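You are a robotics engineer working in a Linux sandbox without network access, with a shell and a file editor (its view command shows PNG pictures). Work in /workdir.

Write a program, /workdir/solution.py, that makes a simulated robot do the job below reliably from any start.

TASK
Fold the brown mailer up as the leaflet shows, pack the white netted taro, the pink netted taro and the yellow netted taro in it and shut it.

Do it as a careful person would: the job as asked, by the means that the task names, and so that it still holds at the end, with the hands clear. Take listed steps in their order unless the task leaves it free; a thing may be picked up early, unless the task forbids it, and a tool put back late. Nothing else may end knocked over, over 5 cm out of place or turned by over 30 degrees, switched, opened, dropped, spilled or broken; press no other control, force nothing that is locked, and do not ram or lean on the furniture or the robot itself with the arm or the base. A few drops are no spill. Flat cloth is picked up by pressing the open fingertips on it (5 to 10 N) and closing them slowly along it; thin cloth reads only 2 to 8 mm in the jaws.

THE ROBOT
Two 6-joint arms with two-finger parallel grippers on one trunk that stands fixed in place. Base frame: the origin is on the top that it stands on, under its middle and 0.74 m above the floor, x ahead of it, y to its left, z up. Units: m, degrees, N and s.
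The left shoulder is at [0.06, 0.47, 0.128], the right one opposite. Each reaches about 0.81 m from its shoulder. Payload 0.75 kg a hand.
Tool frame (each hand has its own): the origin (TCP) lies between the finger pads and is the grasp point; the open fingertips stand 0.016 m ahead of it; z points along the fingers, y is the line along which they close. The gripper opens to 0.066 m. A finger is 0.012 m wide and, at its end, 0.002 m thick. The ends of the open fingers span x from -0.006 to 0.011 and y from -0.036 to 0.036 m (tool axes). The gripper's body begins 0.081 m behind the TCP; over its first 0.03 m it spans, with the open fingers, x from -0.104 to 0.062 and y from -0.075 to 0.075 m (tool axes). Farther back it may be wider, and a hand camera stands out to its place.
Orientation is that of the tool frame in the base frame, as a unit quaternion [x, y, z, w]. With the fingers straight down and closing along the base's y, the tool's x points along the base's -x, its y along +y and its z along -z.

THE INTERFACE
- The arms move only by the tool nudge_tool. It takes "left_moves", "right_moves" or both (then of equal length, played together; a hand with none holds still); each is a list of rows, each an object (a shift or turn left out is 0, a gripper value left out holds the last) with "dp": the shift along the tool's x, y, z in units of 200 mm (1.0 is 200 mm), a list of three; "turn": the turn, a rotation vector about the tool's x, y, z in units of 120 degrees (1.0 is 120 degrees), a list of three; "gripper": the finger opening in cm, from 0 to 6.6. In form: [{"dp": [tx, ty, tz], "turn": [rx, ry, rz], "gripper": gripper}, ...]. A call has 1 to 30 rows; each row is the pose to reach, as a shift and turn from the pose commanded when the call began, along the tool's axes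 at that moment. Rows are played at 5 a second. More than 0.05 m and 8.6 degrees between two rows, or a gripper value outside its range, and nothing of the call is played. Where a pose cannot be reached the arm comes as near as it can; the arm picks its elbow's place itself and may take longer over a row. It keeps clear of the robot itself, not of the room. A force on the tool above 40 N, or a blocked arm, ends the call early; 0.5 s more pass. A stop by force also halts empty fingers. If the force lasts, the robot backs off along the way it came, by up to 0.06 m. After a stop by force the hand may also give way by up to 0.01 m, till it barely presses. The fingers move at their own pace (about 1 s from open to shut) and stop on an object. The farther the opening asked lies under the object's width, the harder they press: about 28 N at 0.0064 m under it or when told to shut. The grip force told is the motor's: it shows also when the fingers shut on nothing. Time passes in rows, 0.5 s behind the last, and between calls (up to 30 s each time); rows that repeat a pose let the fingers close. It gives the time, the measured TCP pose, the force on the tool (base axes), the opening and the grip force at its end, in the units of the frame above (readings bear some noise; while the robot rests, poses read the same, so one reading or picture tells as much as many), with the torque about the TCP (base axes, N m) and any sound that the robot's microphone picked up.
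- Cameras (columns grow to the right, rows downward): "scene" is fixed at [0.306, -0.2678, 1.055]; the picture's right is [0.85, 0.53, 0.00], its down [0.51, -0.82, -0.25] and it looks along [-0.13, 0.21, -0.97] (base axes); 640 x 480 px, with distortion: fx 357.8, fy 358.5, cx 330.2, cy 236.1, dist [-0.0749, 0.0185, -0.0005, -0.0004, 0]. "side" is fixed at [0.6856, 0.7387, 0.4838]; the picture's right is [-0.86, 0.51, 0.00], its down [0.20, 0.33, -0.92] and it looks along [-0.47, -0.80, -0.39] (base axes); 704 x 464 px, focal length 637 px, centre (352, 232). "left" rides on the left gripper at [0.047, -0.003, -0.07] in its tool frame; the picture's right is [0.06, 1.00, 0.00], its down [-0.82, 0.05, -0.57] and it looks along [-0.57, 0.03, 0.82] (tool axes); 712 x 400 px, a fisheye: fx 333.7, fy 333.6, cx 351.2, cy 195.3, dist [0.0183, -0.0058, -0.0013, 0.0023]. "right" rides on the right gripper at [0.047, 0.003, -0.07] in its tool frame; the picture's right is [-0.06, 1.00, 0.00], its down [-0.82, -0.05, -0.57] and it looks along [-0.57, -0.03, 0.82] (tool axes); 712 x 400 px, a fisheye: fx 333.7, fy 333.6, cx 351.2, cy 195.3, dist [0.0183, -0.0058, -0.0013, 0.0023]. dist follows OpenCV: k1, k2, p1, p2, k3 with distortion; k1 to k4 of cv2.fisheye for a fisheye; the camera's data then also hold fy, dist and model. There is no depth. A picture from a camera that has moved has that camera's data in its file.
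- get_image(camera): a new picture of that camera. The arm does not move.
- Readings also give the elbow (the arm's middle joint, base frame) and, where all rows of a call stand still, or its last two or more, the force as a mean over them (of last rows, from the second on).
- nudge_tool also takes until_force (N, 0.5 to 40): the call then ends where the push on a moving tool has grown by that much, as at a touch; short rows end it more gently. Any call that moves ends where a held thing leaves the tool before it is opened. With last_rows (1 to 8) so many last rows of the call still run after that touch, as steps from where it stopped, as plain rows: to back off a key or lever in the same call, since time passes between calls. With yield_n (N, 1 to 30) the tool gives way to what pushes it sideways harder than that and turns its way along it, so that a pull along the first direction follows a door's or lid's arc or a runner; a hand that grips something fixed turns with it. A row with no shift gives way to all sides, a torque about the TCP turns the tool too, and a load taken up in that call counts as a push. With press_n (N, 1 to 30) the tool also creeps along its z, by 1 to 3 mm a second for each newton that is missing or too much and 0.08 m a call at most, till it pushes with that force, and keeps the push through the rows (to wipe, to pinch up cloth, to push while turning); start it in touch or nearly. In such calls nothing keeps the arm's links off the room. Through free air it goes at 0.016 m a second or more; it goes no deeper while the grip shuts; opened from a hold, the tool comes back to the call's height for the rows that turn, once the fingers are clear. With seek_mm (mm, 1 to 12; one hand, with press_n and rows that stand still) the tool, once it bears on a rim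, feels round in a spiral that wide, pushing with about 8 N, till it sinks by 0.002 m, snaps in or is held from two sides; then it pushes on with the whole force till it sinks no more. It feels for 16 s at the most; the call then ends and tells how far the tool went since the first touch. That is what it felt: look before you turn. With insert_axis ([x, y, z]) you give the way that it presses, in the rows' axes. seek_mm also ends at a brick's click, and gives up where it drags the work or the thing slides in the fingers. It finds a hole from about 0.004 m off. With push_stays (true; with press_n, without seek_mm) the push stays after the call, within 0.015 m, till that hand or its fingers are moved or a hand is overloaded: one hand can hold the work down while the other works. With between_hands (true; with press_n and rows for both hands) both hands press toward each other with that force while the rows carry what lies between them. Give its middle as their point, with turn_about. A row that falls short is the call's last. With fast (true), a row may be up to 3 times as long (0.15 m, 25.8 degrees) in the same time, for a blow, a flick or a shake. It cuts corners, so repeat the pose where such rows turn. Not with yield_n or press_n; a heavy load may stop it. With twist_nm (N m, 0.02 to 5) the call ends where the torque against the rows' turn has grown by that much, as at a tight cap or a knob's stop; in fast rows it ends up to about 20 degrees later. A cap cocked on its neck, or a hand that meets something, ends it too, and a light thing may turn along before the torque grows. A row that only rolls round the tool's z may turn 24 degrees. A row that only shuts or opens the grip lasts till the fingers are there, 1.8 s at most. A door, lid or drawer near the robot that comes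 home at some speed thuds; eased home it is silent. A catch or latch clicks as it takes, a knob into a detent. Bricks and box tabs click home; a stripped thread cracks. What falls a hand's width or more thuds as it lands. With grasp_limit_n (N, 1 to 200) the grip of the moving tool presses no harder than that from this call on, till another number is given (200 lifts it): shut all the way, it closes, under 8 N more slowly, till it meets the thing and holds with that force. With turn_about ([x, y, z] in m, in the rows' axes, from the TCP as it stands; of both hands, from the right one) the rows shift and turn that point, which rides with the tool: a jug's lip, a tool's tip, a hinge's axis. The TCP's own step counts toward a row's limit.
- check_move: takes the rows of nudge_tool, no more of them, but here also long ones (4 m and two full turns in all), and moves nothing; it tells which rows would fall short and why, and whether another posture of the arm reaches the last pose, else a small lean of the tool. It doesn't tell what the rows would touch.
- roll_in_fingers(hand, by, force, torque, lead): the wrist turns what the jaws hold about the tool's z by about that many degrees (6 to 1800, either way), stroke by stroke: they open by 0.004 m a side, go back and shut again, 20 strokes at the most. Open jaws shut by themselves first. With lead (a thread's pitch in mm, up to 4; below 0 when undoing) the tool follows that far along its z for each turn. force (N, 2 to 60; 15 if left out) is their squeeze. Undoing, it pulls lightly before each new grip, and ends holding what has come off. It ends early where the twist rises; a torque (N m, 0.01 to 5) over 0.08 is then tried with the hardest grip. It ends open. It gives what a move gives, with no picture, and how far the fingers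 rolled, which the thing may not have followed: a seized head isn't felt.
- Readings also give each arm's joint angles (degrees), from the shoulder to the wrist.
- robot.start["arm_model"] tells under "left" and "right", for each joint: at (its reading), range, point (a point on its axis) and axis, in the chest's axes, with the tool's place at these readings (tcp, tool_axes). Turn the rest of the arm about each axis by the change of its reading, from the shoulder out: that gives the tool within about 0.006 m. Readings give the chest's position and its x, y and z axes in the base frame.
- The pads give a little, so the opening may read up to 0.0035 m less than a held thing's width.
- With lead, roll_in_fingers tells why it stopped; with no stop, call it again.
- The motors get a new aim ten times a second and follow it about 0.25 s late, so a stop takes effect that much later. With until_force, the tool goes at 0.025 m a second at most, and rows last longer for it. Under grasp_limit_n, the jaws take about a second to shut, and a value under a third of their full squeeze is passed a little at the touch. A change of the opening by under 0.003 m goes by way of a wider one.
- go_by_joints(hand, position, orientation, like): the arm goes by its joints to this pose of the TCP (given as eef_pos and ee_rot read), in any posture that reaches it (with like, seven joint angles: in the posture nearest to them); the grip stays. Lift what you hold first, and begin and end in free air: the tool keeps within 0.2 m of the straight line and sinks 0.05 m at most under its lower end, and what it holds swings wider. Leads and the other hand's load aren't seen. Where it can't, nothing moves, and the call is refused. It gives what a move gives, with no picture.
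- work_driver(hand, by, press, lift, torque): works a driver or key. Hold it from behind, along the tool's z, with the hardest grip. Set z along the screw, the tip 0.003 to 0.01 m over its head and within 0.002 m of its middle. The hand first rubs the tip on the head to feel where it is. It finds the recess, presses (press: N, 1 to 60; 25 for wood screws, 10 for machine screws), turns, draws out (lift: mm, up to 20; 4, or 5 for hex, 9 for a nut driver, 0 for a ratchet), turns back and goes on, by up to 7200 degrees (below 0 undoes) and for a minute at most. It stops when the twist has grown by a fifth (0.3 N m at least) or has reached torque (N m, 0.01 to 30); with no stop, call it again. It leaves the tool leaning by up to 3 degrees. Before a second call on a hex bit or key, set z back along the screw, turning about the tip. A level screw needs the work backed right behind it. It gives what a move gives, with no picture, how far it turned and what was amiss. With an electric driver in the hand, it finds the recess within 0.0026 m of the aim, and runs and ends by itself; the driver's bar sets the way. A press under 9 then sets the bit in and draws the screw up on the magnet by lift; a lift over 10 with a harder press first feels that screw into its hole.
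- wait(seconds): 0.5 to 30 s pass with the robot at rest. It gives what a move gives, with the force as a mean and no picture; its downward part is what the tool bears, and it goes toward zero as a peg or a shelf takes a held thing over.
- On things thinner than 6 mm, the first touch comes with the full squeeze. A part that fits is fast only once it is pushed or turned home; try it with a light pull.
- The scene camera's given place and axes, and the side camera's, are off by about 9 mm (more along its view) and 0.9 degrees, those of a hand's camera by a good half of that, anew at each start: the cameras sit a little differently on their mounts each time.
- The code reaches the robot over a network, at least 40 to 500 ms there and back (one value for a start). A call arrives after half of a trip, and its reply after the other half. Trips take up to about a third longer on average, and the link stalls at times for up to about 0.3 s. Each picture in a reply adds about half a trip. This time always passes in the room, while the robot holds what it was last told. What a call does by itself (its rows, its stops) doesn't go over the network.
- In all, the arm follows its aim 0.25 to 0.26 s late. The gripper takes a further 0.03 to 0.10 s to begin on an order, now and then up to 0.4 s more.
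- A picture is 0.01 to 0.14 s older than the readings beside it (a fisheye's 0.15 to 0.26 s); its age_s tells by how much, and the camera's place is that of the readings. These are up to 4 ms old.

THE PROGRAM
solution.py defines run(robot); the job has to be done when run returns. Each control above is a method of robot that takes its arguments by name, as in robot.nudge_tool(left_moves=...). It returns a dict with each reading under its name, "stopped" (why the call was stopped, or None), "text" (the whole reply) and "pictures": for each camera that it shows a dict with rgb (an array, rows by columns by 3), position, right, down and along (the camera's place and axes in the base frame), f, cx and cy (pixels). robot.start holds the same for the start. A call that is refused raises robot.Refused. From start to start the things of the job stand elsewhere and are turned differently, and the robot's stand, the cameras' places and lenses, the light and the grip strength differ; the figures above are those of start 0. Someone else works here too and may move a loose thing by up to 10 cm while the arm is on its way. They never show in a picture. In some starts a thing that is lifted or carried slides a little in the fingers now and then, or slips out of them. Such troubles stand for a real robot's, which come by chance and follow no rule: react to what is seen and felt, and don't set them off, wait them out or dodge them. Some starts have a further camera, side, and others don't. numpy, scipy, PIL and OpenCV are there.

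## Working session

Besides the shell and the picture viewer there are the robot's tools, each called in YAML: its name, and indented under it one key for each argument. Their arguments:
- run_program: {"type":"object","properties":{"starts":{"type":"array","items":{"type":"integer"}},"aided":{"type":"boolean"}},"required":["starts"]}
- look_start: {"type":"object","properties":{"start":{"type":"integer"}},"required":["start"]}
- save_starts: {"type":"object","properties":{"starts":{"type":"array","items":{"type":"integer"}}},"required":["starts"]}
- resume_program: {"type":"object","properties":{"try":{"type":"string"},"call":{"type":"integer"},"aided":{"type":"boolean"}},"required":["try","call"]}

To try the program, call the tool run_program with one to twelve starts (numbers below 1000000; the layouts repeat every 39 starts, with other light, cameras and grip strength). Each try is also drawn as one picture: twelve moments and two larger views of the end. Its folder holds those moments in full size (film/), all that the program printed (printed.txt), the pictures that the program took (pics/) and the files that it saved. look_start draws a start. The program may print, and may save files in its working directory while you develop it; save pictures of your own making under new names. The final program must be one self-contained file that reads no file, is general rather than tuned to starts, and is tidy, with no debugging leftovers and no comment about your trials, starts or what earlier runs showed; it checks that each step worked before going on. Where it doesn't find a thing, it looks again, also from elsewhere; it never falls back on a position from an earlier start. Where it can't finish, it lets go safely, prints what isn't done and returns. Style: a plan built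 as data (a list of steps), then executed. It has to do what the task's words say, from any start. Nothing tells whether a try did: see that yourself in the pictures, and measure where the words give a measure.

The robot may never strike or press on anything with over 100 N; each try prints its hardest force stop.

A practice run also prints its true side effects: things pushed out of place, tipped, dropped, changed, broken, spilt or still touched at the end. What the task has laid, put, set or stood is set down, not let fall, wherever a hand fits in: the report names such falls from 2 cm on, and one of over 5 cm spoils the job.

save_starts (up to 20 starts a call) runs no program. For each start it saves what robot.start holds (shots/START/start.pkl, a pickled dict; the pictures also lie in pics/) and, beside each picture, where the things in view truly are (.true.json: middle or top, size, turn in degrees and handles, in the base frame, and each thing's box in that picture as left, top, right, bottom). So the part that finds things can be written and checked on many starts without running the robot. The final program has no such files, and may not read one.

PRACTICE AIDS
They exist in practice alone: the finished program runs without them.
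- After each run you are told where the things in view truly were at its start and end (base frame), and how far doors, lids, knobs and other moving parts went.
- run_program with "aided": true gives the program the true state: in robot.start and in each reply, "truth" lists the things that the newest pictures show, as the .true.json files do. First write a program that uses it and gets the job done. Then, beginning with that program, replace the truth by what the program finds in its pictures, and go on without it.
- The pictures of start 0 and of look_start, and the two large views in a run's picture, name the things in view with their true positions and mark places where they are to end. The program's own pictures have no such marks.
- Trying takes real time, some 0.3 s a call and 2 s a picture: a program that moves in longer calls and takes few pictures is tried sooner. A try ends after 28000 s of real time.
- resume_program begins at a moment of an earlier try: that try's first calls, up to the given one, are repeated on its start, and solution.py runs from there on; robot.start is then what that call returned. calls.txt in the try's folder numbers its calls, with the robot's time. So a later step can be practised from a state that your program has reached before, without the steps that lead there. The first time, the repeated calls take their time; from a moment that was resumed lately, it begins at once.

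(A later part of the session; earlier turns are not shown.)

```bash
cd /workdir && cat steps.py
```

```text
# ---------------------------------------------------------------- the job

COLOURS = ('white', 'pink', 'yellow')
FLIP = np.diag([1., -1, 1, 1])
HOME = fingers((255, 340, 190), 0, 0, -35)
SURVEY = [HOME, fingers((190, 210, 200), 30, 20, 10), fingers((290, 180, 100), -30, -40, -10),
          fingers((280, 0, 100), -30, 0, -50), fingers((250, 110, 140), -20, 20, 20), fingers((160, 30, 220), 120, 40, 60),
          fingers((190, -30, 130), 160, 10, 0), fingers((270, 10, 160), 180, -30, 70), fingers((280, 250, 150), 160, -10, 60)]
LOOKOUTS = [fingers((190, 270, 230), 90, 0, 25), fingers((330, 400, 230), 90, 0, 25), fingers((330, 130, 260), 90, 0, 25)]
BENCH = flat(255, 0, 90)        # where the mailer is folded and packed
ASIDE = [flat(85, 280, 90), flat(0, 280, 90), flat(255, 490, 90), flat(40, 280, 90)]


def for_hand(hand, T):
    """A pose on the robot's left, for either hand."""
    return T if hand == 'left' else FLIP @ T @ FLIP


def wall_turn(sign, angle):
    """Takes a pose laid out at the upright front (-1) or back (+1) wall to the wall's angle."""
    return about((0, 56.5 * sign, 1.5), (sign, 0, 0), angle - 90)


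def flap_point(outer, top, inner, along):
    """(u, z) of a point on the outside of the inner wall, for the angles of the side flap's three creases."""
    point = np.array([98.3, 1.5])
    for length, angle in ((62.9, outer), (7, outer + top), (along, outer + top + inner)):
        point = point + length * np.array([cosd(angle), sind(angle)])
    return point + 1.5 * np.array([sind(angle), -cosd(angle)])


def taro_grip(spot, swing, lean=0):
    """The tool pose round a taro that lies along the v of a frame on the table."""
    return spot @ fingers((0, 0, 17), 0, lean, swing) @ shift(0, 0, 8)


def slide(start, goal, n=4):
    """Poses on the table, evenly from one to another."""
    turn = wrap(yaw_of(goal) - yaw_of(start))
    return [flat(*(start + (goal - start) * k)[:2, 3], yaw_of(start) + turn * k) for k in np.linspace(0, 1, n + 1)]


def apart(a, b):
    return np.linalg.norm((a - b)[:2, 3])


class Job:
    """What is known of the mailer and the taros, and the things that the hands can do with them."""

    def __init__(self, robot):
        self.robot, self.arms = robot, Arms(robot)
        self.scene = self.edge = self.box = None
        self.fold, self.taros = {}, {}

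    # ------------------------------------------------------------ looking

    def picture(self, camera):
        self.arms.wait(0.5)
        return self.robot.get_image(camera=camera)['pictures'][camera]

    def view(self, camera):
        picture = self.picture(camera)
        if camera == 'scene':
            return View(picture, self.scene, (0.3, 0.04))
        return View(picture, hand_camera(camera, self.arms[camera].read, picture, self.arms[camera].error))

    def blank_in_scene(self):
        picture = self.picture('scene')
        view = View(picture, camera_pose(picture))
        blank, _, share, _ = fit([view], find_blank(view)[1], {}, {'place': 20, 'yaw': 5}, (6, 4, 3))
        if share < 0.3:
            raise Failed('the flat mailer is not to be seen')
        return picture, blank

    def survey(self):
        """Finds the flat blank, and measures the errors of arms and cameras on it."""
        self.jump_home()
        _, before = self.blank_in_scene()
        shots = []
        for hand in HANDS:
            for T in SURVEY:
                self.arms.jump(hand, self.arms[hand].solve(for_hand(hand, T)))
                picture = self.picture(hand)
                shots.append((hand, self.arms[hand].read, picture))
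            self.jump_home()
        picture, after = self.blank_in_scene()
        errors, blank, agreeing = calibrate(shots, after)
        if apart(before, after) > 3 or min(agreeing.values()) < 6:
            raise Failed('the pictures of the flat mailer do not agree')
        for hand in HANDS:
            self.arms[hand].error = errors[hand]
        view = View(picture, camera_pose(picture), (8, 0.9))
        fit([view], blank, {}, {}, (14, 10, 6, 4, 3))
        self.scene, self.edge, self.box = view.T, table_edge(view), blank
        self.jump_home()

    def look(self, *creases):
        """Finds the mailer's place and the angles of its creases anew; those named may have changed much."""
        slack = {'place': 15, 'yaw': 4, **{name: 2 for name in self.fold}, **{name: 12 for name in creases}}
        self.box, self.fold, share, _ = fit([self.view(c) for c in ('scene', *HANDS)], self.box, self.fold, slack)

    def find(self, colour):
        """Where a taro lies: by the scene camera, else by the hands' cameras from several places."""
        best = find_taro(self.view('scene'), colour)
        for T in LOOKOUTS:
            for hand in HANDS:
                if best[0] < 0.75:
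                    self.arms.enter(hand, [for_hand(hand, T)])
                    best = max(best, *(find_taro(self.view(c), colour) for c in (hand, 'scene')), key=lambda b: b[0])
                    self.park(hand)
        if best[0] < 0.55:
            raise Failed(f'the {colour} taro is not to be seen')
        self.taros[colour] = best[1]
        return best[1]

    # ------------------------------------------------------------ plain moves

    def at(self, hand, T):
        """A tool pose laid out for the left hand at the mailer, for this hand in the base frame."""
        return self.box @ mirrored(T, SIDE[hand])

    def jump_home(self, *hands):
        for hand in hands or sorted(HANDS, key=lambda h: -SIDE[h] * self.arms[h].true()[1, 3]):
            self.arms.jump(hand, self.arms[hand].solve(for_hand(hand, HOME)))

    def park(self, *hands):
        for hand in hands:
            self.arms.enter(hand, [for_hand(hand, HOME)])
            self.arms.go({hand: [(None, OPEN)]})
            self.jump_home(hand)

    def pinch(self, hand, T):
        self.arms.go({hand: [T]})
        self.arms.settle(hand)
        self.arms.go({hand: [(None, 8)]})
        self.arms.go({hand: [(None, 0)]})

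    def let_go(self, hand, back=70, opening=40):
        self.arms.go({hand: [(None, opening)]})
        self.arms.go({hand: [self.arms[hand].aim @ shift(0, 0, -back)]})
        self.park(hand)

    def overfold(self, hand, grip, start, stages, seconds=15):
        """Takes a pinched wall well past upright, lets its crease set, and stands it up again."""
        arms = self.arms
        arms.go({hand: [grip(a) for a in span(start, 135)]})
        arms[hand].pressing = True
        for angle in stages:
            arms.go({hand: [grip(angle)]}, turn=2)
        arms.wait(seconds)
        self.trace('over', hand)
        arms.go({hand: [grip(a) for a in span(stages[-1], 135)]})
        arms[hand].pressing = False
        arms.go({hand: [grip(a) for a in span(135, 88)]})

    def front_grip(self, hand, angle=88, u=40, swing=-35, height=42):
        return self.at(hand, wall_turn(-1, angle) @ fingers((u, -56.5, height), -90, 0, swing))

    def hold_front(self, hand, *further, **how):
        grip = self.front_grip(hand, self.fold['front'], **how)
        self.arms.enter(hand, [grip @ shift(0, 0, -90), grip, *further])
        self.arms.go({hand: [(grip @ shift(0, 0, -50), 40)]})
        self.pinch(hand, grip)

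    def hold_lid(self, hand, to):
        def grip(angle):
            return self.at(hand, wall_turn(1, angle) @ fingers((35, 56.5, 160), -90, 0, -12))
        _, v, z = apply(panel_poses(self.fold)['lid'], (0, 215, 1.5))
        lean = np.degrees(np.arctan2(z - 1.5, v - 56.5))
        self.arms.enter(hand, [grip(lean) @ shift(0, 0, -95), grip(lean), grip(to)])
        self.pinch(hand, grip(lean))
        self.arms.go({hand: [grip(a) for a in span(lean, to)]}, turn=3)
        self.fold['back'] += to - lean

    # ------------------------------------------------------------ the taros

    def overhang(self):
        """The place of the blank at which its front wall stands out over the table's edge."""
        return flat(self.edge - 52, 0, 90)

    def in_the_way(self, taro):
        swept = np.concatenate([apply(B, POINTS) for B in slide(self.box, self.overhang(), 8)])
        x, y = taro[:2, 3]
        return abs(y) < np.interp(x, (100, 130, 190, 210), (235, 320, 320, 470)) or np.hypot(*(swept[:, :2] - (x, y)).T).min() < 48

    def grip_for(self, hand, taro):
        """A grip on a taro that the arm can take with room to spare at its own base."""
        for turn in (90, -90):
            for swing in (22, 30, 40):
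                grip = taro_grip(flat(*taro[:2, 3], wrap(yaw_of(taro), 180) + turn), swing)
                toward = (shoulder(hand) - grip[:3, 3])[:2]
                if self.arms.allows(hand, [shift(0, 0, 110) @ grip, shift(*toward * 18 / np.linalg.norm(toward), 0) @ grip]):
                    return grip, swing
        raise Failed('a taro is out of reach')

    def pick(self, hand, colour):
        """Comes down on a taro, looking at it on the way, and shuts the fingers on it."""
        arms, height = self.arms, 110
        for _ in range(6):
            taro = self.taros[colour]
            grip, swing = self.grip_for(hand, taro)
            arms.enter(hand, [shift(0, 0, height) @ grip, grip])
            score, seen = find_taro(self.view(hand), colour, taro[:2, 3])
            self.note(colour, score, seen)
            if score < 0.5:
                raise Failed(f'the {colour} taro is not where it was')
            self.taros[colour] = seen
            if height < 110 and apart(seen, taro) < 6 and abs(wrap(yaw_of(seen) - yaw_of(taro), 180)) < 20:
                break
            height = 55 if apart(seen, taro) < 30 else 110
        else:
            raise Failed(f'the {colour} taro does not keep still')
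        arms.go({hand: [grip]}, step=10)
        arms.settle(hand)
        arms.go({hand: [(None, 0)]}, grasp_limit_n=15)
        arms.wait(1.5)
        self.trace(f'gripped {swing}', hand)
        if not 25 < arms.opening(hand) < 55:
            raise Failed(f'the fingers missed the {colour} taro')
        return grip, swing

    def low_way(self, colour, grip, goal):
        """From one grip on the table to another, as low as the other taros allow."""
        crossed = any(apart(T, taro) < 70 for T in slide(grip, goal, 20) for c, taro in self.taros.items() if c != colour)
        return [shift(0, 0, 45 if crossed else 15) @ T for T in (grip, goal)]

    def set_down(self, hand, colour, way, goal):
        arms = self.arms
        arms.go({hand: way + [shift(0, 0, 8) @ goal]}, step=20, carrying=True)
        arms.settle(hand)
        arms.go({hand: [goal]}, step=4)
        self.trace('down', hand)
        arms.go({hand: [(None, min(OPEN, arms.opening(hand) + 8))]}, grasp_limit_n=200)
        arms.go({hand: [goal @ shift(0, 0, -80)]}, step=15)
        score, self.taros[colour] = find_taro(self.view(hand), colour, goal[:2, 3], 60)
        self.note(colour, score, self.taros[colour])
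        if score < 0.45:
            raise Failed(f'the {colour} taro is not where it was set down')

    def put_aside(self, colour):
        taro = self.find(colour)
        if not self.in_the_way(taro):
            return
        hand = 'left' if taro[1, 3] > 0 else 'right'
        spots = [T for T in (flat(S[0, 3], S[1, 3] * SIDE[hand], 90) for S in ASIDE) if not self.in_the_way(T)
                 and all(apart(T, other) > 78 for c, other in self.taros.items() if c != colour)]
        if not spots:
            raise Failed(f'there is no room for the {colour} taro')
        grip, swing = self.pick(hand, colour)
        goal = taro_grip(spots[0], swing)
        self.set_down(hand, colour, self.low_way(colour, grip, goal), goal)
        self.park(hand)

    def pack(self, colour, u, v):
        hand = 'left' if self.find(colour)[1, 3] > self.box[1, 3] else 'right'
        grip, _ = self.pick(hand, colour)
        goal = taro_grip(self.box @ shift(u, v, 3), 25, 9 * np.sign(u))
        beside, near = (taro_grip(self.box @ shift(out * SIDE[hand], -15, 0), 25) for out in (235, 150))
        over = [shift(0, 0, 15) @ near, shift(0, 0, 80) @ near, shift(max(0, v), 0, 77) @ goal]
        way = self.low_way(colour, grip, beside) + over
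        self.set_down(hand, colour, way, goal)
        self.arms.go({hand: [shift(0, 0, 105) @ beside]})
        self.park(hand)
        self.look()

    # ------------------------------------------------------------ the front and back walls

    def drag(self):
        """Slides the blank under two fingertips."""
        arms = self.arms

        def tip(z):
            return fingers((130, -20, z), 0, 0, 10)
        self.look()
        for hand in HANDS:
            arms.enter(hand, [self.at(hand, tip(120)), self.at(hand, tip(0))])
        arms.go({h: [(self.at(h, tip(14)), 8)] for h in HANDS})
        arms.settle(*HANDS)
        for hand in HANDS:
            arms[hand].pressing = True
        arms.go({h: [self.at(h, tip(-1))] for h in HANDS}, step=5)
        arms.go({h: [B @ mirrored(tip(-1), SIDE[h]) for B in slide(self.box, self.overhang())] for h in HANDS}, step=10, turn=3)
        self.box = self.overhang()
        self.trace('dragged', *HANDS)
        arms.go({h: [shift(*(arms[h].aim - arms[h].true())[:2, 3], 0) @ arms[h].aim] for h in HANDS}, step=4)
        for hand in HANDS:
            arms[hand].pressing = False
        arms.go({h: [shift(0, 0, 15) @ arms[h].true(), self.at(h, tip(120))] for h in HANDS})
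        self.park(*HANDS)
        self.look()

    def raise_front(self, hand='right'):
        """Pinches the front wall from the side, where it stands out over the table's edge, and folds it up."""
        arms = self.arms

        def grip(angle):
            return self.front_grip(hand, angle, 80, -53)
        under = shift(0, 0, -10) @ grip(20)
        way = [shift(0, 0, 100) @ grip(60) @ shift(0, 0, -60), under @ shift(0, 0, -75), under]
        arms.enter(hand, way + [grip(a) for a in span(20, 137, 20)])
        arms.go({hand: [(way[1], 50), under]})
        arms.settle(hand)
        arms.go({hand: [(grip(20), 16)]}, step=3)
        arms.go({hand: [(None, 0)]})
        arms.go({hand: [grip(a) for a in span(20, 136)]})
        self.trace('front', hand)
        arms.wait(5)
        arms.go({hand: [grip(a) for a in span(136, 80)]})
        self.fold['front'] = 78
        self.let_go(hand, 60, 30)
        self.look('front')

    def upright_grip(self, angle):
        return self.front_grip('right', angle, 40, -8, 44)

    def set_front(self):
        """Overfolds the front wall till it stays upright."""
        self.hold_front('right', self.upright_grip(120), self.upright_grip(152), swing=-8, height=44)
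        self.overfold('right', self.upright_grip, self.fold['front'], (140, 145, 149))
        self.fold['front'] = 87
        self.let_go('right')
        self.look('front')

    def ear_grip(self, wall, ear=None, along=10, low=0):
        """The left hand's grip on the back ear, bent so that the hand stays clear of the table."""
        ear = np.interp(wall, (0, 60, 105, 150), (45, 0, 0, -35)) if ear is None else ear
        return self.at('left', wall_turn(1, wall) @ about((95, 56.5, 0), (0, 0, -1), ear)
                       @ fingers((95 + along, 56.5 - low, 44.5), -90, 0, -62))

    def raise_back(self):
        """The right hand draws the lid out from under the pole and tips the mailer, so that a finger of the left
        gets under the back ear; by that ear the back wall is folded up."""
        arms, grip = self.arms, self.ear_grip
        self.hold_front('right', swing=-8, height=44)
        self.box = flat(345, 0, 90)
        arms.go({'right': [self.upright_grip(88)]}, step=10)
        arms.go({'right': [self.box @ about((-98, 0, 0), (0, -1, 0), 8) @ inv(self.box) @ self.upright_grip(88)]}, turn=2)
        self.trace('tipped', 'right')

        def under(u, z):
            return shift(0, u - 105.6, z - 12) @ grip(0, 45, 15, 33)
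        arms.enter('left', [shift(0, 0, 70) @ grip(10, 10) @ shift(0, 0, -70), under(170, 30), under(170, 7), under(136, 7),
                            grip(0), grip(60)] + [BENCH @ inv(self.box) @ grip(a) for a in span(60, 158, 20)])
        arms.go({'left': [under(170, 30), under(165, 10)]})
        arms.settle('left')
        arms.go({'left': [under(136, 10)]}, step=10)
        arms.go({'right': [self.upright_grip(88)]}, turn=2)
        arms.go({'left': [under(128, 16), grip(0, 45, 10, 33)]}, step=6)
        arms.go({'left': [(grip(0), 8)]}, step=5)
        arms.go({'left': [(None, 0)]})
        self.trace('pinched', 'left')
        arms.go({'left': [grip(a) for a in span(0, 70)]})
        self.box, self.fold['back'] = BENCH, 70
        arms.go({'right': [self.upright_grip(88)], 'left': [grip(70)]}, step=10)
        self.let_go('right', 60)
        self.overfold('left', grip, 70, (142, 149, 156))
        self.fold['back'] = 85
        self.let_go('left')
        self.look('back', 'lid', ('back ear', 1))

    # ------------------------------------------------------------ the ears and the side walls

    def fold_ear(self, hand, sign):
        arms = self.arms

        def tip(angle, gap=3.5, radius=42):
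            ear = about((95, 56.5 * sign, 0), (0, 0, -sign), angle)
            return self.at(hand, fingers(apply(ear, (95 + radius, (56.5 + gap) * sign, 27)), -96 - 6 * sign, 0, -55))
        first = tip(0, 26, 38)
        way = [shift(0, 0, 60) @ first @ shift(0, 0, -50), first @ shift(0, 0, -25), first]
        push = [tip(a) for a in span(-10, 140, 10)]
        arms.enter(hand, way + push)
        arms.go({hand: [(way[1], 0), first]})
        arms.settle(hand)
        arms.go({hand: push}, step=8)
        arms.wait(10)
        self.trace('ear', hand)
        arms.go({hand: [tip(a) for a in span(140, 70, 10)] + [tip(70) @ shift(0, 0, -60)]}, step=12)
        self.fold['back ear' if sign > 0 else 'front ear', SIDE[hand]] = 80

    def fold_ears(self, hand):
        self.hold_front(OTHER[hand])
        self.fold_ear(hand, 1)
        self.fold_ear(hand, -1)
        self.park(hand)
        self.let_go(OTHER[hand])
        self.look(('back ear', SIDE[hand]), ('front ear', SIDE[hand]))

    def roll_side(self, hand):
        """The other hand holds the lid and tips the mailer, so that a finger gets under the side flap; that finger
        lifts the flap and rolls it over the ears."""
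        arms, holder = self.arms, OTHER[hand]
        self.hold_lid(holder, 93)

        def tip(point, slope, opening=0):
            return self.at(hand, fingers((point[0], -16, point[1]), 0, slope - 90, 0, -opening / 2)), opening
        rise = [tip(flap_point(a, 10, 10, 38), np.interp(a, (20, 60), (40, 50)), np.interp(a, (45, 90), (0, OPEN)))
                for a in span(5, 90, 5)]
        down = []
        for a in span(20, 180, 8):
            top = np.interp(a, (20, 100, 150, 175), (10, 85, 85, 72))
            point = flap_point(90, top, a - top, np.interp(a, (20, 105, 145), (38, 42, 54)))
            slope = np.interp(a, (20, 60, 100, 150), (50, 46, 58, 90))
            down.append(tip(point, slope, min(OPEN, (np.interp(a, (130, 170), (104, 101.5)) - point[0]) / sind(slope))))
        way = [tip((255, 90), 40), tip((255, 20), 40), tip((208, 20), 40)]
        arms.enter(hand, [T for T, _ in way + rise + down])
        held = arms[holder].aim
        arms.go({holder: [self.box @ about((-98 * SIDE[hand], 0, 0), (0, -SIDE[hand], 0), 9) @ inv(self.box) @ held]}, turn=2)
        arms.go({hand: way[:2]})
        arms.settle(hand)
        arms.go({hand: way[2:]}, step=8)
        self.trace('under', hand)
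        arms.go({holder: [held], hand: rise[:1]}, turn=2, step=8)
        arms.go({hand: rise[1:] + down}, step=8)
        self.trace('rolled', hand)
        arms.go({hand: [(None, 0)]}, grasp_limit_n=15)
        self.trace('squeezed', hand)
        arms[hand].pressing = True
        for _ in range(3):
            arms.go({hand: [shift(0, 0, -3) @ arms[hand].aim]}, step=1.5)
            self.trace('stroke', hand)
        arms.wait(8)
        arms.go({hand: [(None, 30)]}, grasp_limit_n=200)
        arms[hand].pressing = False
        self.trace('opened', hand)
        arms.go({hand: [shift(0, 0, 66) @ arms[hand].aim, shift(0, 70 * SIDE[hand], 90) @ arms[hand].aim]})
        self.fold.update({(name, SIDE[hand]): 90 for name in ('front ear', 'back ear', 'outer', 'top', 'inner')})
        self.seat(hand)
        self.park(hand)
        self.let_go(holder, 95)
        self.look('back', 'front', ('outer', SIDE[hand]))

    def seat(self, hand):
        """Presses a side wall down, so that its tabs go into the slots of the floor."""
        arms = self.arms

        def tip(z):
            return self.at(hand, fingers((91.5, -20, z), -25, 0, 0))
        arms.enter(hand, [tip(110), tip(60)])
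        arms.go({hand: [(tip(74), 0)]})
        arms.settle(hand)
        arms[hand].pressing = True
        for z in (65, 62.5, 60):
            arms.go({hand: [tip(z)]}, step=2)
        self.trace('seat', hand)
        arms.wait(8)
        arms.go({hand: [tip(72)]}, step=4)
        arms[hand].pressing = False
        arms.go({hand: [tip(105), shift(20, 90 * SIDE[hand], 0) @ tip(105)]})

    # ------------------------------------------------------------ the lid

    def fold_wing(self, hand):
        arms = self.arms
        self.hold_lid(OTHER[hand], 88)

        def tip(angle, gap=3.5):
            radius = np.interp(angle, (0, 50, 100, 150), (42, 54, 46, 42))
            point = apply(about((87, 56.5, 0), (0, 0, -1), angle), (87 + radius, 56.5 + gap, 130))
            return self.at(hand, fingers(point, 90 - np.interp(angle, (60, 150), (0, 25)), 0, 65))
        first = tip(0, 22)
        push = [tip(a) for a in span(-10, 152, 10)]
        arms.enter(hand, [first @ shift(0, 0, -60), first] + push)
        arms.go({hand: [(first, 0)]})
        arms.settle(hand)
        arms.go({hand: push[:7]}, step=4)
        arms.go({hand: push[7:]}, step=6)
        arms.wait(12)
        self.trace('wing', hand)
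        arms.go({hand: [tip(a) for a in span(152, 80, 10)] + [tip(80) @ shift(0, 0, -60)]}, step=12)
        self.fold['wing', SIDE[hand]] = 85
        self.park(hand)
        self.let_go(OTHER[hand], 95)
        self.look(('wing', SIDE[hand]), 'lid')

    def bend_tuck(self, hand='right'):
        arms = self.arms

        def grip(angle):
            return self.at(hand, about((0, 56.5, 175), (1, 0, 0), angle) @ fingers((30, 56.5, 190), -90, 0, -30))
        arms.enter(hand, [grip(0) @ shift(0, 0, -70)] + [grip(a) for a in span(-20, 100, 20)])
        arms.go({hand: [(None, 50)]})
        self.pinch(hand, grip(0))
        arms.go({hand: [grip(a) for a in span(0, 100)]})
        self.trace('tuck', hand)
        arms.go({hand: [grip(a) for a in span(100, 55)]})
        self.fold['tuck'] = 55
        self.let_go(hand)
        self.look('tuck', 'lid')

    def shut(self, hand='right'):
        """One hand straddles lid and tuck flap and steers the flap in behind the front wall; the other backs the box."""
        arms, holder = self.arms, OTHER[hand]

        def straddle(lid, tuck, gap=0, behind=0):
            P = panel_poses({'back': 90, 'lid': lid, 'tuck': tuck})
            front, rear = apply(P['tuck'], (-35, 230 + 36, -gap)), apply(P['lid'], (-35, 119.7 + 76, -behind))
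            line = front - rear
            tilt = np.degrees(np.arctan2(line[2], -line[1]))
            opening = min(OPEN, np.linalg.norm(line))
            return self.at(hand, fingers(front, -90, tilt, -15, opening / 2)), opening

        def press(lid, tilt):
            point = apply(panel_poses({'back': 90, 'lid': lid})['lid'], (-35, 119.7 + 80, 0))
            return self.at(hand, fingers(point, -90, tilt, -15, -OPEN / 2)), OPEN
        way = [straddle(0, 50, 8, 26), straddle(10, 65, 0, 22), straddle(20, 75, 0, 15), straddle(30, 82, 0, 7), straddle(40, 88)]
        bend = [straddle(*a) for a in ((42, 100), (44, 110), (46, 116), (54, 116), (61, 115), (67, 112))]
        down = [press(69, -15), press(76, 0), press(84, 6), press(90, 8), press(93, 8)]
        above = way[0][0] @ shift(0, 0, -50)
        arms.enter(hand, [shift(0, 170 * SIDE[hand], 20) @ above, above] + [T for T, _ in way + bend + down])
        arms.go({hand: [above, (None, way[0][1]), way[0]]})
        arms.settle(hand)
        arms.go({hand: way[1:]}, step=5, turn=3)
        self.fold.update(lid=40, tuck=88)
        self.trace('over', hand)
        stop = self.at(holder, fingers((42, 58, 40), 115, 0, 50, -2))
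        away = [shift(-12, 0, 0) @ stop, shift(-12, 0, 0) @ stop @ shift(0, 0, -150)]
        arms.enter(holder, away[::-1] + [stop])
        arms.go({holder: [(away[0], 0)]})
        arms.go({holder: [stop]}, step=4)
        arms.settle(holder)
        for k, w in enumerate(bend):
            arms.go({hand: [w]}, step=5, turn=3)
            arms.settle(hand, within=1.5)
            if k > 2: self.trace(f'bend{k}', hand)
        arms[hand].pressing = True
        for k, w in enumerate(down):
            arms.go({hand: [w]}, step=5, turn=3)
            if k % 2 == 0: self.trace(f'down{k}', hand)
        arms.wait(15)
        self.fold.update(lid=90, tuck=90)
        arms.go({holder: away})
        arms[hand].pressing = False
        arms.go({hand: [shift(0, 0, 70) @ arms[hand].aim]}, step=10)
        self.park(*HANDS)
        self.look('lid')
```

```bash
cd /workdir && cat devkit.py mk.py lib2.py e17.py e18.py; cat dry.py
```

```text
# ================================================================ development aids
import pickle, base64, time, sys, traceback
KEY={'front wall':'front','back wall':'back','lid':'lid','tuck flap':'tuck',**{f'{w} {a}':(b,s) for w,s in(('right',1),('left',-1)) for a,b in (('front ear','front ear'),('back ear','back ear'),('outer wall','outer'),('wall top','top'),('inner wall','inner'),('lid wing','wing'))}}
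def short(k): return k if isinstance(k,str) else ''.join(w[0] for w in k[0].split())+'-+'[k[1]>0]
DRY=False;TRUTH=True
class Counted:
    def __init__(s,r,n=0): s.r=r;s.n=n;s.start=r.start;s.Refused=r.Refused;s.known={};s.prev={};s.G=np.eye(4);s.take(r.start)
    def take(s,o):
        if o.get('truth'): s.truth=o['truth'];s.known.update({t['name']:t for t in s.truth})
    def __getattr__(s,k):
        f=getattr(s.r,k)
        def g(**kw):
            s.n+=1;o=f(**kw);s.take(o)
            for l in o.get('text','').splitlines():
                if l.startswith('heard'): print('   #%d'%s.n,l[:60])
            if o.get('stopped'): print('   #%d stopped'%s.n,o['stopped'][:110])
            return o
        return g
    def box(s): return s.G@true_box(s.truth if any(t['name']=='brown mailer' for t in s.truth) else s.known.values())
    def fold(s): return {KEY[n[13:]]:t['now'] for n,t in s.known.items() if n[13:] in KEY}
    def taros(s): return {k:s.G@T for k,T in true_taros(s.known.values()).items()}
def true_box(truth):
    F={'front wall':(0,-56.5),'back wall':(0,56.5),'left outer wall':(-98.3,0),'right outer wall':(98.3,0)};a=[];b=[];y=None
    for t in truth:
        if t['name']=='brown mailer': y=np.radians(t['yaw']);a.append(0);b.append(complex(*t['centre'][:2])*1e3)
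        elif t['name'][13:] in F: a.append(complex(*F[t['name'][13:]]));b.append(complex(*t['pivot'][:2])*1e3)
    a=np.array(a);b=np.array(b);r=((b-b.mean())*np.conj(a-a.mean())).sum()+(np.exp(1j*y)*4000 if y is not None else 0);r/=abs(r);c=b.mean()-r*a.mean()
    return pose(rz(np.angle(r)),[c.real,c.imag,0])
def true_taros(truth): return {t['name'].split()[0]:flat(t['centre'][0]*1e3,t['centre'][1]*1e3,t['yaw']) for t in truth if t['name'].endswith('netted taro') and 'goal' not in t['name']}
def xyw(T): return np.r_[T[:2,3],yaw_of(T)]
def fm(v,d=0): return '('+' '.join(f'{x:.{d}f}' for x in v)+')'
def show(tag,J,hs=()):
    R=J.robot;A=J.arms;o=[]
    if R.known:
        o.append('d'+fm(xyw(inv(J.box)@R.box())));t=R.known['brown mailer']['tilt'];o+=[f't{t}']*(t>0)
        for k,v in R.fold().items():
            if abs(v-R.prev.get(k,0))>2.5: R.prev[k]=v;o.append(f'{short(k)}={v:.0f}')
    for h in hs:
        P=[2.7,0,16];e=apply(inv(J.box)@A[h].true(),P)-apply(inv(J.box)@A[h].aim,P)
        o.append(f'|e{fm(e)} F{fm(J.box[:3,:3].T@A.force(h))} g{A.opening(h):.0f}')
    print(f"[{tag} #{R.n}]",' '.join(o))
def _trace(J,tag,*hs):
    if DRY: return
    if J.robot.known: J.robot.get_image(camera='scene')
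    show(tag,J,hs)
def _note(J,c,score,T):
    e=xyw(inv(J.robot.taros()[c])@T) if c in J.robot.taros() else np.zeros(3);e[2]=wrap(e[2],180);print(f'   {c} {score:.2f} err{fm(e)}')
Job.trace=_trace;Job.note=_note
_look,_survey,_view=Job.look,Job.survey,Job.view
def _survey2(J):
    R=J.robot
    if DRY: J.jump_home();J.box=R.box();J.edge=356;J.scene=np.eye(4);return
    _survey(J)
    if R.known: R.G=J.box@inv(R.box())
    print('survey',fm(xyw(J.box)),'edge',J.edge,'gauge',fm(xyw(R.G),1))
def _view2(J,c):
    if DRY: return J
    v=_view(J,c);R=J.robot;J.seen.append(dict(n=R.n,camera=c,T=v.T.copy(),doubt=v.doubt,lens={k:x for k,x in v.lens.items() if k!='rgb'},png=cv2.imencode('.png',v.lens['rgb'])[1],taros=R.taros()));return v
def _look2(J,*creases):
    R=J.robot
    if DRY: return
    guess=J.box,dict(J.fold);k=len(J.seen);_look(J,*creases)
    if not R.known: print(f'[look #{R.n}]',fm(xyw(J.box)),' '.join(f'{short(k)}={J.fold[k]:.0f}' for k in creases));return
    B,F=R.box(),R.fold();J.looks.append(dict(n=R.n,views=list(range(k,len(J.seen))),guess=guess,creases=creases,box=B,fold=F,got=(J.box,dict(J.fold))))
    show('look '+fm(xyw(B))+''.join(f' !{short(k)}{J.fold.get(k,0)-F[k]:+.0f}' for k in F if abs(J.fold.get(k,0)-F[k])>3),J)
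    if TRUTH: J.box,J.fold=B,{k:v for k,v in F.items() if k in J.fold}
Job.survey=_survey2;Job.look=_look2;Job.view=_view2;Job.seen=[];Job.looks=[];Job.last=None
_find_taro=find_taro
def find_taro(view,colour,near=None,within=150):
    if not DRY: return _find_taro(view,colour,near,within)
    T=view.taros.get(colour,view.robot.taros()[colour])
    return 1,T if within==150 else flat(*near,0)
def mark(name,J):
    A=J.arms
    pickle.dump(dict(n=J.robot.n,arm={h:A[h].__dict__ for h in HANDS},reply={k:v for k,v in A.reply.items() if k!='pictures'},R={k:getattr(J.robot,k) for k in('G','known','prev')},
        job={k:v for k,v in J.__dict__.items() if k not in('robot','arms')}),open(f'mark_{name}.pkl','wb'))
def begin(robot):
    S=pickle.loads(base64.b64decode(STATE)) if 'STATE' in globals() else None
    J=Job.last=Job(Counted(robot,S['n'] if S else 0))
    if S:
        J.__dict__.update(S['job']);J.robot.__dict__.update(S['R'])
        for h in HANDS: J.arms[h].__dict__.update(S['arm'][h])
    return J
def play(J,steps):
    out=sys.stdout
    if not DRY: sys.stdout=open('log.txt','w',buffering=1)
    try:
        for name,*args in steps:
            print('==',name,*args);getattr(J,name)(*args);mark('_'.join([name,*map(str,args[:1])]),J)
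    except Exception as e:
        print('FAILED',repr(e)[:200],[f'{f.name}:{f.lineno}' for f in traceback.extract_tb(e.__traceback__)][1:5],file=sys.stderr if DRY else sys.stdout)
    sys.stdout=out;pickle.dump((J.seen,J.looks),open('seen.pkl','wb'))
ALL=[('survey',),*[('find',c) for c in COLOURS],*[('put_aside',c) for c in COLOURS],('drag',),('raise_front',),('set_front',),('raise_back',),('fold_ears','left'),('fold_ears','right'),
 ('roll_side','right'),('roll_side','left'),('pack','white',-45,-6),('pack','pink',0,19),('pack','yellow',45,-6),('fold_wing','right'),('fold_wing','left'),('bend_tuck',),('shut',)]
def after(name): return ALL[['_'.join([s[0],*map(str,s[1:2])]) for s in ALL].index(name)+1:]
"""mk.py exp.py [RUN MARK [START]]: builds solution.py, embedding a saved state"""
import sys,glob,base64,pickle,os,subprocess
parts=[p for p in ('core.py','model.py','see.py','steps.py','devkit.py') if os.path.exists(p)]
src=''.join(open(p).read() for p in parts);n='6'
if len(sys.argv)>3:
    run=sorted(glob.glob(f'runs/{int(sys.argv[2]):03d}_start'+(sys.argv[4] if len(sys.argv)>4 else '*')))[0];b=open(f'{run}/mark_{sys.argv[3]}.pkl','rb').read()
    src+=f"STATE={base64.b64encode(b)!r}\n";print('resume',run.split('/')[1],'call',pickle.loads(b)['n'])
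open('solution.py','w').write(src+open(sys.argv[1]).read())
import pickle,glob,json,time
for _p in ('core.py','model.py','see.py','steps.py','devkit.py'): exec(compile(open('/workdir/'+_p).read(),_p,'exec'))
from dev import truth,start
np.set_printoptions(precision=2,suppress=True,linewidth=200)
def draw(view,box,fold,reach=3,zoom=1):
    im=view.lens['rgb'][...,::-1].copy();im=cv2.resize(im,None,fx=zoom,fy=zoom,interpolation=cv2.INTER_CUBIC)
    _,n,P,px,nr=silhouette(view,box,fold);d,ok=view.edges(px,nr,reach)
    for p,a,b in zip(px,d,ok): cv2.circle(im,tuple(np.round((p+.5)*zoom-.5).astype(int).tolist()),1,(0,255,0) if b and abs(a)<1.5 else (0,255,255) if b else (0,0,255),-1)
    return im
def sheet(ims,cols,f='/workdir/v/a.png',W=None):
    W=W or 2000//cols;out=[]
    for im in ims:
        k=W/im.shape[1];out.append(cv2.resize(im,None,fx=k,fy=k,interpolation=cv2.INTER_AREA))
    H=max(i.shape[0] for i in out);out=[np.pad(i,((0,H-i.shape[0]),(0,W-i.shape[1]),(0,0))) for i in out]
    while len(out)%cols: out.append(out[0]*0)
    cv2.imwrite(f,np.vstack([np.hstack(out[i:i+cols]) for i in range(0,len(out),cols)]))
def xyw(T): return np.r_[T[:2,3],yaw_of(T)]
def load(run,n):
    seen,looks=pickle.load(open(glob.glob(f'/workdir/runs/{run:03d}_start{n}/seen.pkl')[0],'rb'));return seen,looks
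def mkview(s): return View(dict(s['lens'],rgb=cv2.imdecode(s['png'],1)),s['T'].copy(),s['doubt'])
def run(robot):
    play(begin(robot),ALL)
def run(robot):
    play(begin(robot),after('fold_ears_right'))
"""dry run of solution.py on a kinematic mock: catches joint limits, table and hand-hand clearance"""
import base64,sys,pickle,numpy as np,io,contextlib,os,cv2,inspect
from dev import truth,start
import lib1 as L
def grid(x,y,z,d=9): return np.stack(np.meshgrid(*[np.linspace(a,b,int((b-a)/d)+2) for a,b in (x,y,z)]),-1).reshape(-1,3)
PARTS=(((-104,-61),(-21,21),(-125,-85)),((-61,-25),(-21,21),(-115,-90)),((-14,18),(-75,75),(-112,-81)),((35,62),(-16,16),(-90,-66)),((-25,25),(-30,30),(-260,-112)))
BODY=np.vstack([grid(*p) for p in PARTS]);COARSE=np.vstack([grid(*p,30) for p in PARTS])
def fing(g): return np.array([(x,s*(g/2+t),z) for s in(-1,1) for z in np.linspace(16,-80,13) for k in[(16-z)/70] for x in(-2.3-11*min(k,1),7.7+20*min(k,1)) for t in(0,2+22*k)])
LOW=[]
class Mock:
    class Refused(Exception): pass
    def __init__(s,n,rep=None):
        s.start=dict(rep or start(n));s.start['truth']=list(truth(n).values());s.last=dict(s.start);s.n=0
        s.q={h:L.joints(h,s.start) for h in L.HANDS};s.g={h:s.start[h+'_opening']*1e3 for h in L.HANDS};s.t=s.start['clock']
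        s.T={h:L.fk(h,s.q[h]) for h in L.HANDS}
        for h in L.HANDS: s.T[h][:3,3]=np.array(s.start[h+'_eef_pos'])*1e3
    def rep(s):
        r=dict(s.last);r['stopped']=None;r['clock']=round(s.t,1);r['text']=''
        for h in L.HANDS:
            q=s.q[h].copy()
            if h=='left': q[[0,3,5]]*=-1
            q[2]+=np.pi/2;q=np.degrees(q);r[h+'_joint angles']=[q[0],q[1],0,*q[2:]];r[h+'_eef_pos']=list(s.T[h][:3,3]/1e3);r[h+'_opening']=max(s.g[h],40*getattr(s,'lim',0))/1e3
        return r
    def begin(s):
        s.n+=1;s.worst=s.low=1e9;s.hits=set();s.where=[f.function for f in inspect.stack(0) if f.filename=='solution.py' and f.function not in('g','go','move','run','play')][::-1];s.free='enter' in s.where or 'jump' in s.where
    def check(s,M):
        J=G['Job'].last;T={h:G['corrected'](h,s.q[h],J.arms[h].error) for h in L.HANDS}
        C={h:L.app(T[h],np.vstack([COARSE,fing(s.g[h])[::3]])) for h in L.HANDS}
        s.worst=min(s.worst,np.sqrt(((C['left'][:,None]-C['right'][None])**2).sum(-1).min()))
        for h in M:
            s.low=min(s.low,C[h][:len(COARSE),2].min())
            if s.where[0] not in('pack','put_aside','fold_wing','shut'): LOW.append(C[h][C[h][:,2]<48])
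            if J.box is None: continue
            D=L.app(T[h],np.vstack([BODY,fing(s.g[h])]) if s.free else BODY)
            for name,P in G['panel_poses'](J.fold).items():
                P=L.app(L.inv(J.box@P),D);o=np.array(G['PANELS'][name][3],np.float32);e=12*s.free;m=(np.abs(P[:,2]-1.5)<6+e)&(P[:,0]>o[:,0].min()-e)&(P[:,0]<o[:,0].max()+e)&(P[:,1]>o[:,1].min()-e)&(P[:,1]<o[:,1].max()+e)
                if any(cv2.pointPolygonTest(o,(float(p[0]),float(p[1])),True)>=-e for p in P[m]): s.hits.add((h,name))
    def end(s,M):
        if s.worst<18 or s.low<10 or s.hits: print(f'!! {s.n}','>'.join(s.where),f'apart {s.worst:.0f} low {s.low:.0f}',s.hits or '',file=sys.stderr)
        if V: print(s.n,'>'.join(s.where),{h:np.round(np.degrees(s.q[h])).astype(int).tolist() for h in M},round(s.worst),round(s.low),file=sys.stderr)
        return s.rep()
    def nudge_tool(s,left_moves=None,right_moves=None,**kw):
        s.begin();M={h:m for h,m in(('left',left_moves),('right',right_moves)) if m};T0=dict(s.T)
        if 'grasp_limit_n' in kw: s.lim=kw['grasp_limit_n']<100
        for i in range(len(next(iter(M.values())))):
            for h,m in M.items():
                r=m[i];T=T0[h]@L.pose(L.spin(np.radians(np.array(r.get('turn',[0,0,0]))*120)),np.array(r.get('dp',[0,0,0]))*200)
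                D=L.inv(s.T[h])@T
                if np.linalg.norm(D[:3,3])>50 or np.degrees(np.linalg.norm(L.rotvec(D[:3,:3])))>8.6: print('!! row too long',s.n,i,h,file=sys.stderr)
                s.T[h]=T;q=L.ik(h,T,s.q[h])
                if np.abs(q-s.q[h]).max()>0.5: print('!! joint jump',s.n,i,h,np.round(np.degrees(q)),file=sys.stderr)
                s.q[h]=q;s.g[h]=r.get('gripper',s.g[h]/10)*10
            s.check(M);s.t+=.2
        s.t+=.6;return s.end(M)
    def go_by_joints(s,hand,position,orientation,like):
        s.begin();s.T[hand]=L.pose(L.Rotation.from_quat(orientation).as_matrix(),np.array(position)*1e3);a=s.q[hand];b=L.ik(hand,s.T[hand],L.joints(hand,{hand+'_joint angles':like}))
        if np.abs(a-b).max()>.1 and 'survey' not in s.where[0]: print('jump',s.n,'>'.join(s.where),hand,np.round(np.degrees(a)),np.round(np.degrees(b)),file=sys.stderr)
        for k in np.linspace(0,1,2+int(np.abs(a-b).max()*10)): s.q[hand]=a+(b-a)*k;s.check([hand])
        s.t+=3;return s.end([hand])
    def check_move(s,**k): s.n+=1;return dict(s.rep(),text='every row is in reach')
    def wait(s,seconds): s.n+=1;s.t+=seconds;return s.rep()
    def get_image(s,camera): s.n+=1;return s.rep()
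V='-v' in sys.argv
if __name__=='__main__':
    n=int(sys.argv[1]) if len(sys.argv)>1 and sys.argv[1].isdigit() else 6
    src=open('/workdir/solution.py').read();os.makedirs('/tmp/dry',exist_ok=True);os.chdir('/tmp/dry')
    G={};exec(compile(src,'solution.py','exec'),G);G['DRY']=True
    S=pickle.loads(base64.b64decode(G['STATE'])) if 'STATE' in G else None
    m=Mock(n,S and S['reply'])
    if S:
        m.n=S['n']
        for h in L.HANDS: m.q[h]=S['arm'][h]['sent'];m.T[h]=L.fk(h,m.q[h]);S['arm'][h]['read']=m.q[h];S['arm'][h]['sag']=np.zeros(6)
        G['STATE']=base64.b64encode(pickle.dumps(S))
    G['Arm'].play=lambda s,q:np.zeros(6)
    with contextlib.redirect_stdout(io.StringIO() if '-p' not in sys.argv else sys.stdout): G['run'](m)
    print('dry ok',m.n,'calls',round(m.t),'s')
    if '-l' in sys.argv:
        P=np.vstack(LOW)
        for y in range(-440,440,40):
            k=(P[:,1]>=y)&(P[:,1]<y+40)
            if k.any(): print(y,P[k,0].min().round(),P[k,0].max().round(),end='; ')
```

```bash
cd /workdir && ls; ls runs | tail -12; for f in runs/042_start19/log.txt runs/042_start7/log.txt; do echo "--- $f"; cat $f; done
```

```text
cal1.py
cal41.pkl
core.py
core_v1.py
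des.py
dev.py
devkit.py
dry.py
e1.py
e10.py
e11.py
e12.py
e13.py
e14.py
e15.py
e16.py
e17.py
e18.py
e2.py
e3.py
e4.py
e5.py
e6.py
e7.py
e8.py
e9.py
f.txt
fing.py
fing2.py
fit0.pkl
fit0.py
fr1.py
g1.py
geo0.py
kin0.py
lib0.py
lib1.py
lib2.py
mk.py
mo.py
model.py
mos.py
pics
runs
see.py
see_v1.py
shots
solution.py
start0
steps.py
steps_v1.py
steps_v2.py
t1.py
t10.py
t11.py
t12.py
t13.py
t14.py
t15.py
t16.py
t17.py
t2.py
t3.py
t4.pkl
t4.py
t5.py
t6.py
t7.py
t8.py
t9.py
v
041_start13
041_start19
041_start2
041_start29
041_start30
041_start6
041_start7
042_start19
042_start29
042_start32
042_start7
043_start19
--- runs/042_start19/log.txt
--- runs/042_start7/log.txtcat: runs/042_start19/log.txt: No such file or directory
cat: runs/042_start7/log.txt: No such file or directory
```

View /workdir/start0/pics/000_scene.png

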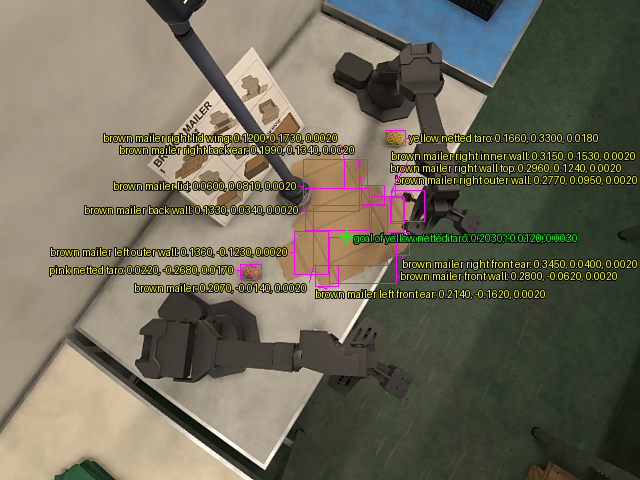

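```bash
cd /workdir && ls runs/042_start19 runs/043_start19; cat runs/042_start19/printed.txt; echo; cat runs/043_start19/log.txt 2>/dev/null || cat runs/043_start19/printed.txt
```

```text
runs/042_start19:
calls.txt
film
film.png
mark_drag.pkl
mark_find_pink.pkl
mark_find_white.pkl
mark_find_yellow.pkl
mark_fold_ears_left.pkl
mark_fold_ears_right.pkl
mark_put_aside_pink.pkl
mark_put_aside_white.pkl
mark_put_aside_yellow.pkl
mark_raise_back.pkl
mark_raise_front.pkl
mark_roll_side_left.pkl
mark_roll_side_right.pkl
mark_set_front.pkl
mark_survey.pkl
pics
printed.txt
seen.pkl
solution.py

runs/043_start19:
calls.txt
film
film.png
log.txt
mark_roll_side_left.pkl
mark_roll_side_right.pkl
pics
printed.txt
seen.pkl
solution.py
== survey
survey (208 7 110) edge 354.0 gauge (-2.4 -2.5 0.1)
== find white
== find pink
== find yellow
== put_aside white
   white 0.83 err(-0 -1 8)
   white 0.80 err(-0 -1 14)
[gripped 22 #97] d(-0 -0 -0) |e(-2 3 -1) F(0 1 3) g39
[down #101] d(-0 -0 -0) |e(-1 -0 -0) F(0 -1 2) g38
   white 0.88 err(2 2 -0)
== put_aside pink
   pink 0.95 err(1 1 12)
   pink 0.95 err(1 1 -0)
[gripped 22 #123] d(-0 -0 -0) |e(-0 0 -0) F(-2 2 2) g38
[down #129] d(-0 -0 -0) |e(0 -0 -0) F(1 1 4) g38
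   pink 0.96 err(1 2 12)
== put_aside yellow
== drag
[look (208 7 110) #152] d(0 0 0)
[dragged #161] d(3 15 6) |e(-1 5 4) F(5 7 8) g7 |e(1 -2 4) F(-4 2 6) g7
[look (289 4 94) #175] d(-0 -0 0)
== raise_front
[front #184] d(-2 -1 1) t1 front=134 |e(-1 -1 2) F(-0 -2 3) g2
[look (290 2 95) #197] d(-1 -0 0) front=78
== set_front
[over #211] d(2 -1 -0) fe+=-16 front=144 fe-=-16 |e(3 -0 4) F(0 -0 6) g3
[look (294 0 95) !fe++4 !fe-+4 #224] d(-0 -0 0) fe+=-4 front=86 fe-=-4
== raise_back
[tipped #234] d(-1 -1 0) t7 front=89 t-=3 o-=3 |e(1 -1 2) F(7 -7 1) g2
[pinched #245] d(-1 1 0) o-=1 be+=44 |e(0 1 -1) F(-1 1 1) g2
[over #258] d(-3 -10 2) front=85 be-=-28 be+=-32 back=148 |e(-2 1 2) F(1 4 6) g3
[look (256 0 91) !fe++4 !fe-+4 !be-+13 #271] d(0 0 -0) be-=-13 be+=-6 back=88
== fold_ears left
[ear #287] d(-2 -5 0) be+=140 back=83 |e(-1 -2 -4) F(3 1 1) g0
[ear #296] d(-1 -5 0) fe+=136 be+=83 back=78 |e(-1 -1 -0) F(3 2 1) g0
[look (262 -1 91) !fe++7 !fe-+4 !be-+13 #311] d(-1 -1 -0) fe+=80
== fold_ears right
[ear #326] d(6 -8 -2) be-=139 back=82 |e(3 -0 -0) F(-3 3 2) g0
[ear #333] d(4 -6 -1) fe-=131 be-=83 |e(-0 0 -1) F(-2 2 -0) g0
[look (268 3 91) #348] d(-0 0 -0) fe-=77
== roll_side right
[under #364] d(5 -2 1) t9 back=92 |e(-1 1 0) F(-3 4 1) g0
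   #367 stopped stopped in row 15 (right hand): the held thing left the tool; the commanded pose is now the measured one
[rolled #369] d(-0 -5 1) front=82 i-=108 t-=68 o-=90 fe-=90 be-=90 |e(1 1 1) F(0 1 1) g10
[squeezed #371] d(1 -6 1) i-=111 |e(1 -0 1) F(2 1 2) g9
[seat #382] d(0 -5 1) i-=73 t-=45 o-=50 be-=87 |e(5 0 9) F(4 -1 11) g0
[look (273 3 91) !i-+28 !t-+50 !o--8 !fe-+9 !be-+5 #399] d(1 -0 0) i-=62 t-=39 fe-=81 back=88
== roll_side left
[under #415] d(-2 -2 -0) t9 |e(2 -0 -1) F(3 3 1) g0
[rolled #419] d(-1 -5 -0) t1 fe+=90 o+=90 t+=67 i+=113 be+=90 |e(-1 2 -0) F(-6 -3 -0) g10
[squeezed #421] d(1 -5 0) t1 |e(0 3 -1) F(-5 -1 0) g9
[seat #432] d(2 -4 0) t1 fe+=86 o+=43 t+=42 i+=78 be+=85 |e(-4 -1 10) F(-2 0 12) g0
[look (277 5 91) !fe++9 !o++63 !t++54 !i++28 !be++6 #449] d(-0 1 -0) fe+=80 o-=46 t+=36 i+=62
== pack white -45 -6
   white 0.87 err(1 -0 -0)
   white 0.84 err(1 2 -0)
[gripped 22 #466] d(0 0 -0) |e(1 -0 2) F(2 -1 0) g38
   #468 stopped stopped in row 2 (right hand): the force on the tool passed its limit at 54 N (the readings are from after the
FAILED Failed('a move was stopped: stopped in row 2 (right hand): the force on the tool passed its limit at 54 N (the readings are from after the stop); the commanded pose is now the measured one') ['pack:882', 'set_down:850', 'go:278']

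== roll_side right
[under #362] d(-0 3 -1) be-=-13 back=70 |e(1 -2 -1) F(-2 4 2) g0
[rolled #366] d(5 3 0) |e(0 1 -2) F(6 -3 -3) g12
[squeezed #368] d(0 -2 -1) t1 fe-=89 |e(0 -0 0) F(6 -3 0) g2
[stroke #370] d(-0 -2 -2) |e(-1 0 1) F(1 1 6) g2
[stroke #372] d(-0 -2 -2) |e(-0 -0 4) F(-1 2 8) g2
[stroke #374] d(0 -2 -1) front=90 |e(-0 0 2) F(-2 2 6) g2
[opened #377] d(0 -2 -1) front=86 fe-=79 |e(0 0 -0) F(1 -1 3) g30
[seat #387] d(0 -2 -1) |e(2 2 1) F(0 -0 2) g0
[look (270 3 89) !i-+90 !t-+89 !o-+114 !fe-+10 !be-+103 !back+19 !lid+5 #404] d(1 -0 -0)
== roll_side left
[under #420] d(-6 -1 -0) t8 back=92 |e(1 1 -1) F(3 2 2) g0
[rolled #424] d(-2 -4 -1) fe+=90 front=83 o+=90 t+=69 i+=110 be+=90 |e(-3 3 3) F(-5 -3 4) g10
[squeezed #426] d(-1 -4 -0) |e(-1 4 1) F(1 5 13) g8
[stroke #428] d(-1 -4 -0) |e(-1 4 4) F(5 6 18) g8
[stroke #430] d(-1 -4 -0) |e(-1 4 6) F(8 8 22) g8
[stroke #432] d(-1 -4 -0) t+=74 i+=106 |e(-2 4 9) F(6 6 25) g9
   #433 heard: click, click
[opened #435] d(-1 -4 -0) t+=78 i+=101 |e(-2 3 8) F(-2 -2 1) g30
[seat #445] d(24 -7 1) t6 |e(0 0 1) F(-2 -0 2) g0
[look (275 21 91) !t++11 !i+-11 #462] d(-0 -0 -0) be-=-10
== pack white -45 -6
   white 0.83 err(-1 1 -1)
   white 0.81 err(1 1 5)
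[gripped 22 #479] d(0 0 -0) |e(-1 1 -1) F(-0 1 1) g39
[down #486] d(-0 0 -0) |e(1 1 2) F(1 -1 1) g39
FAILED Failed('the right arm cannot reach [315. -13.  86.]') ['pack:882', 'set_down:855', 'go:276', 'move:255']
```

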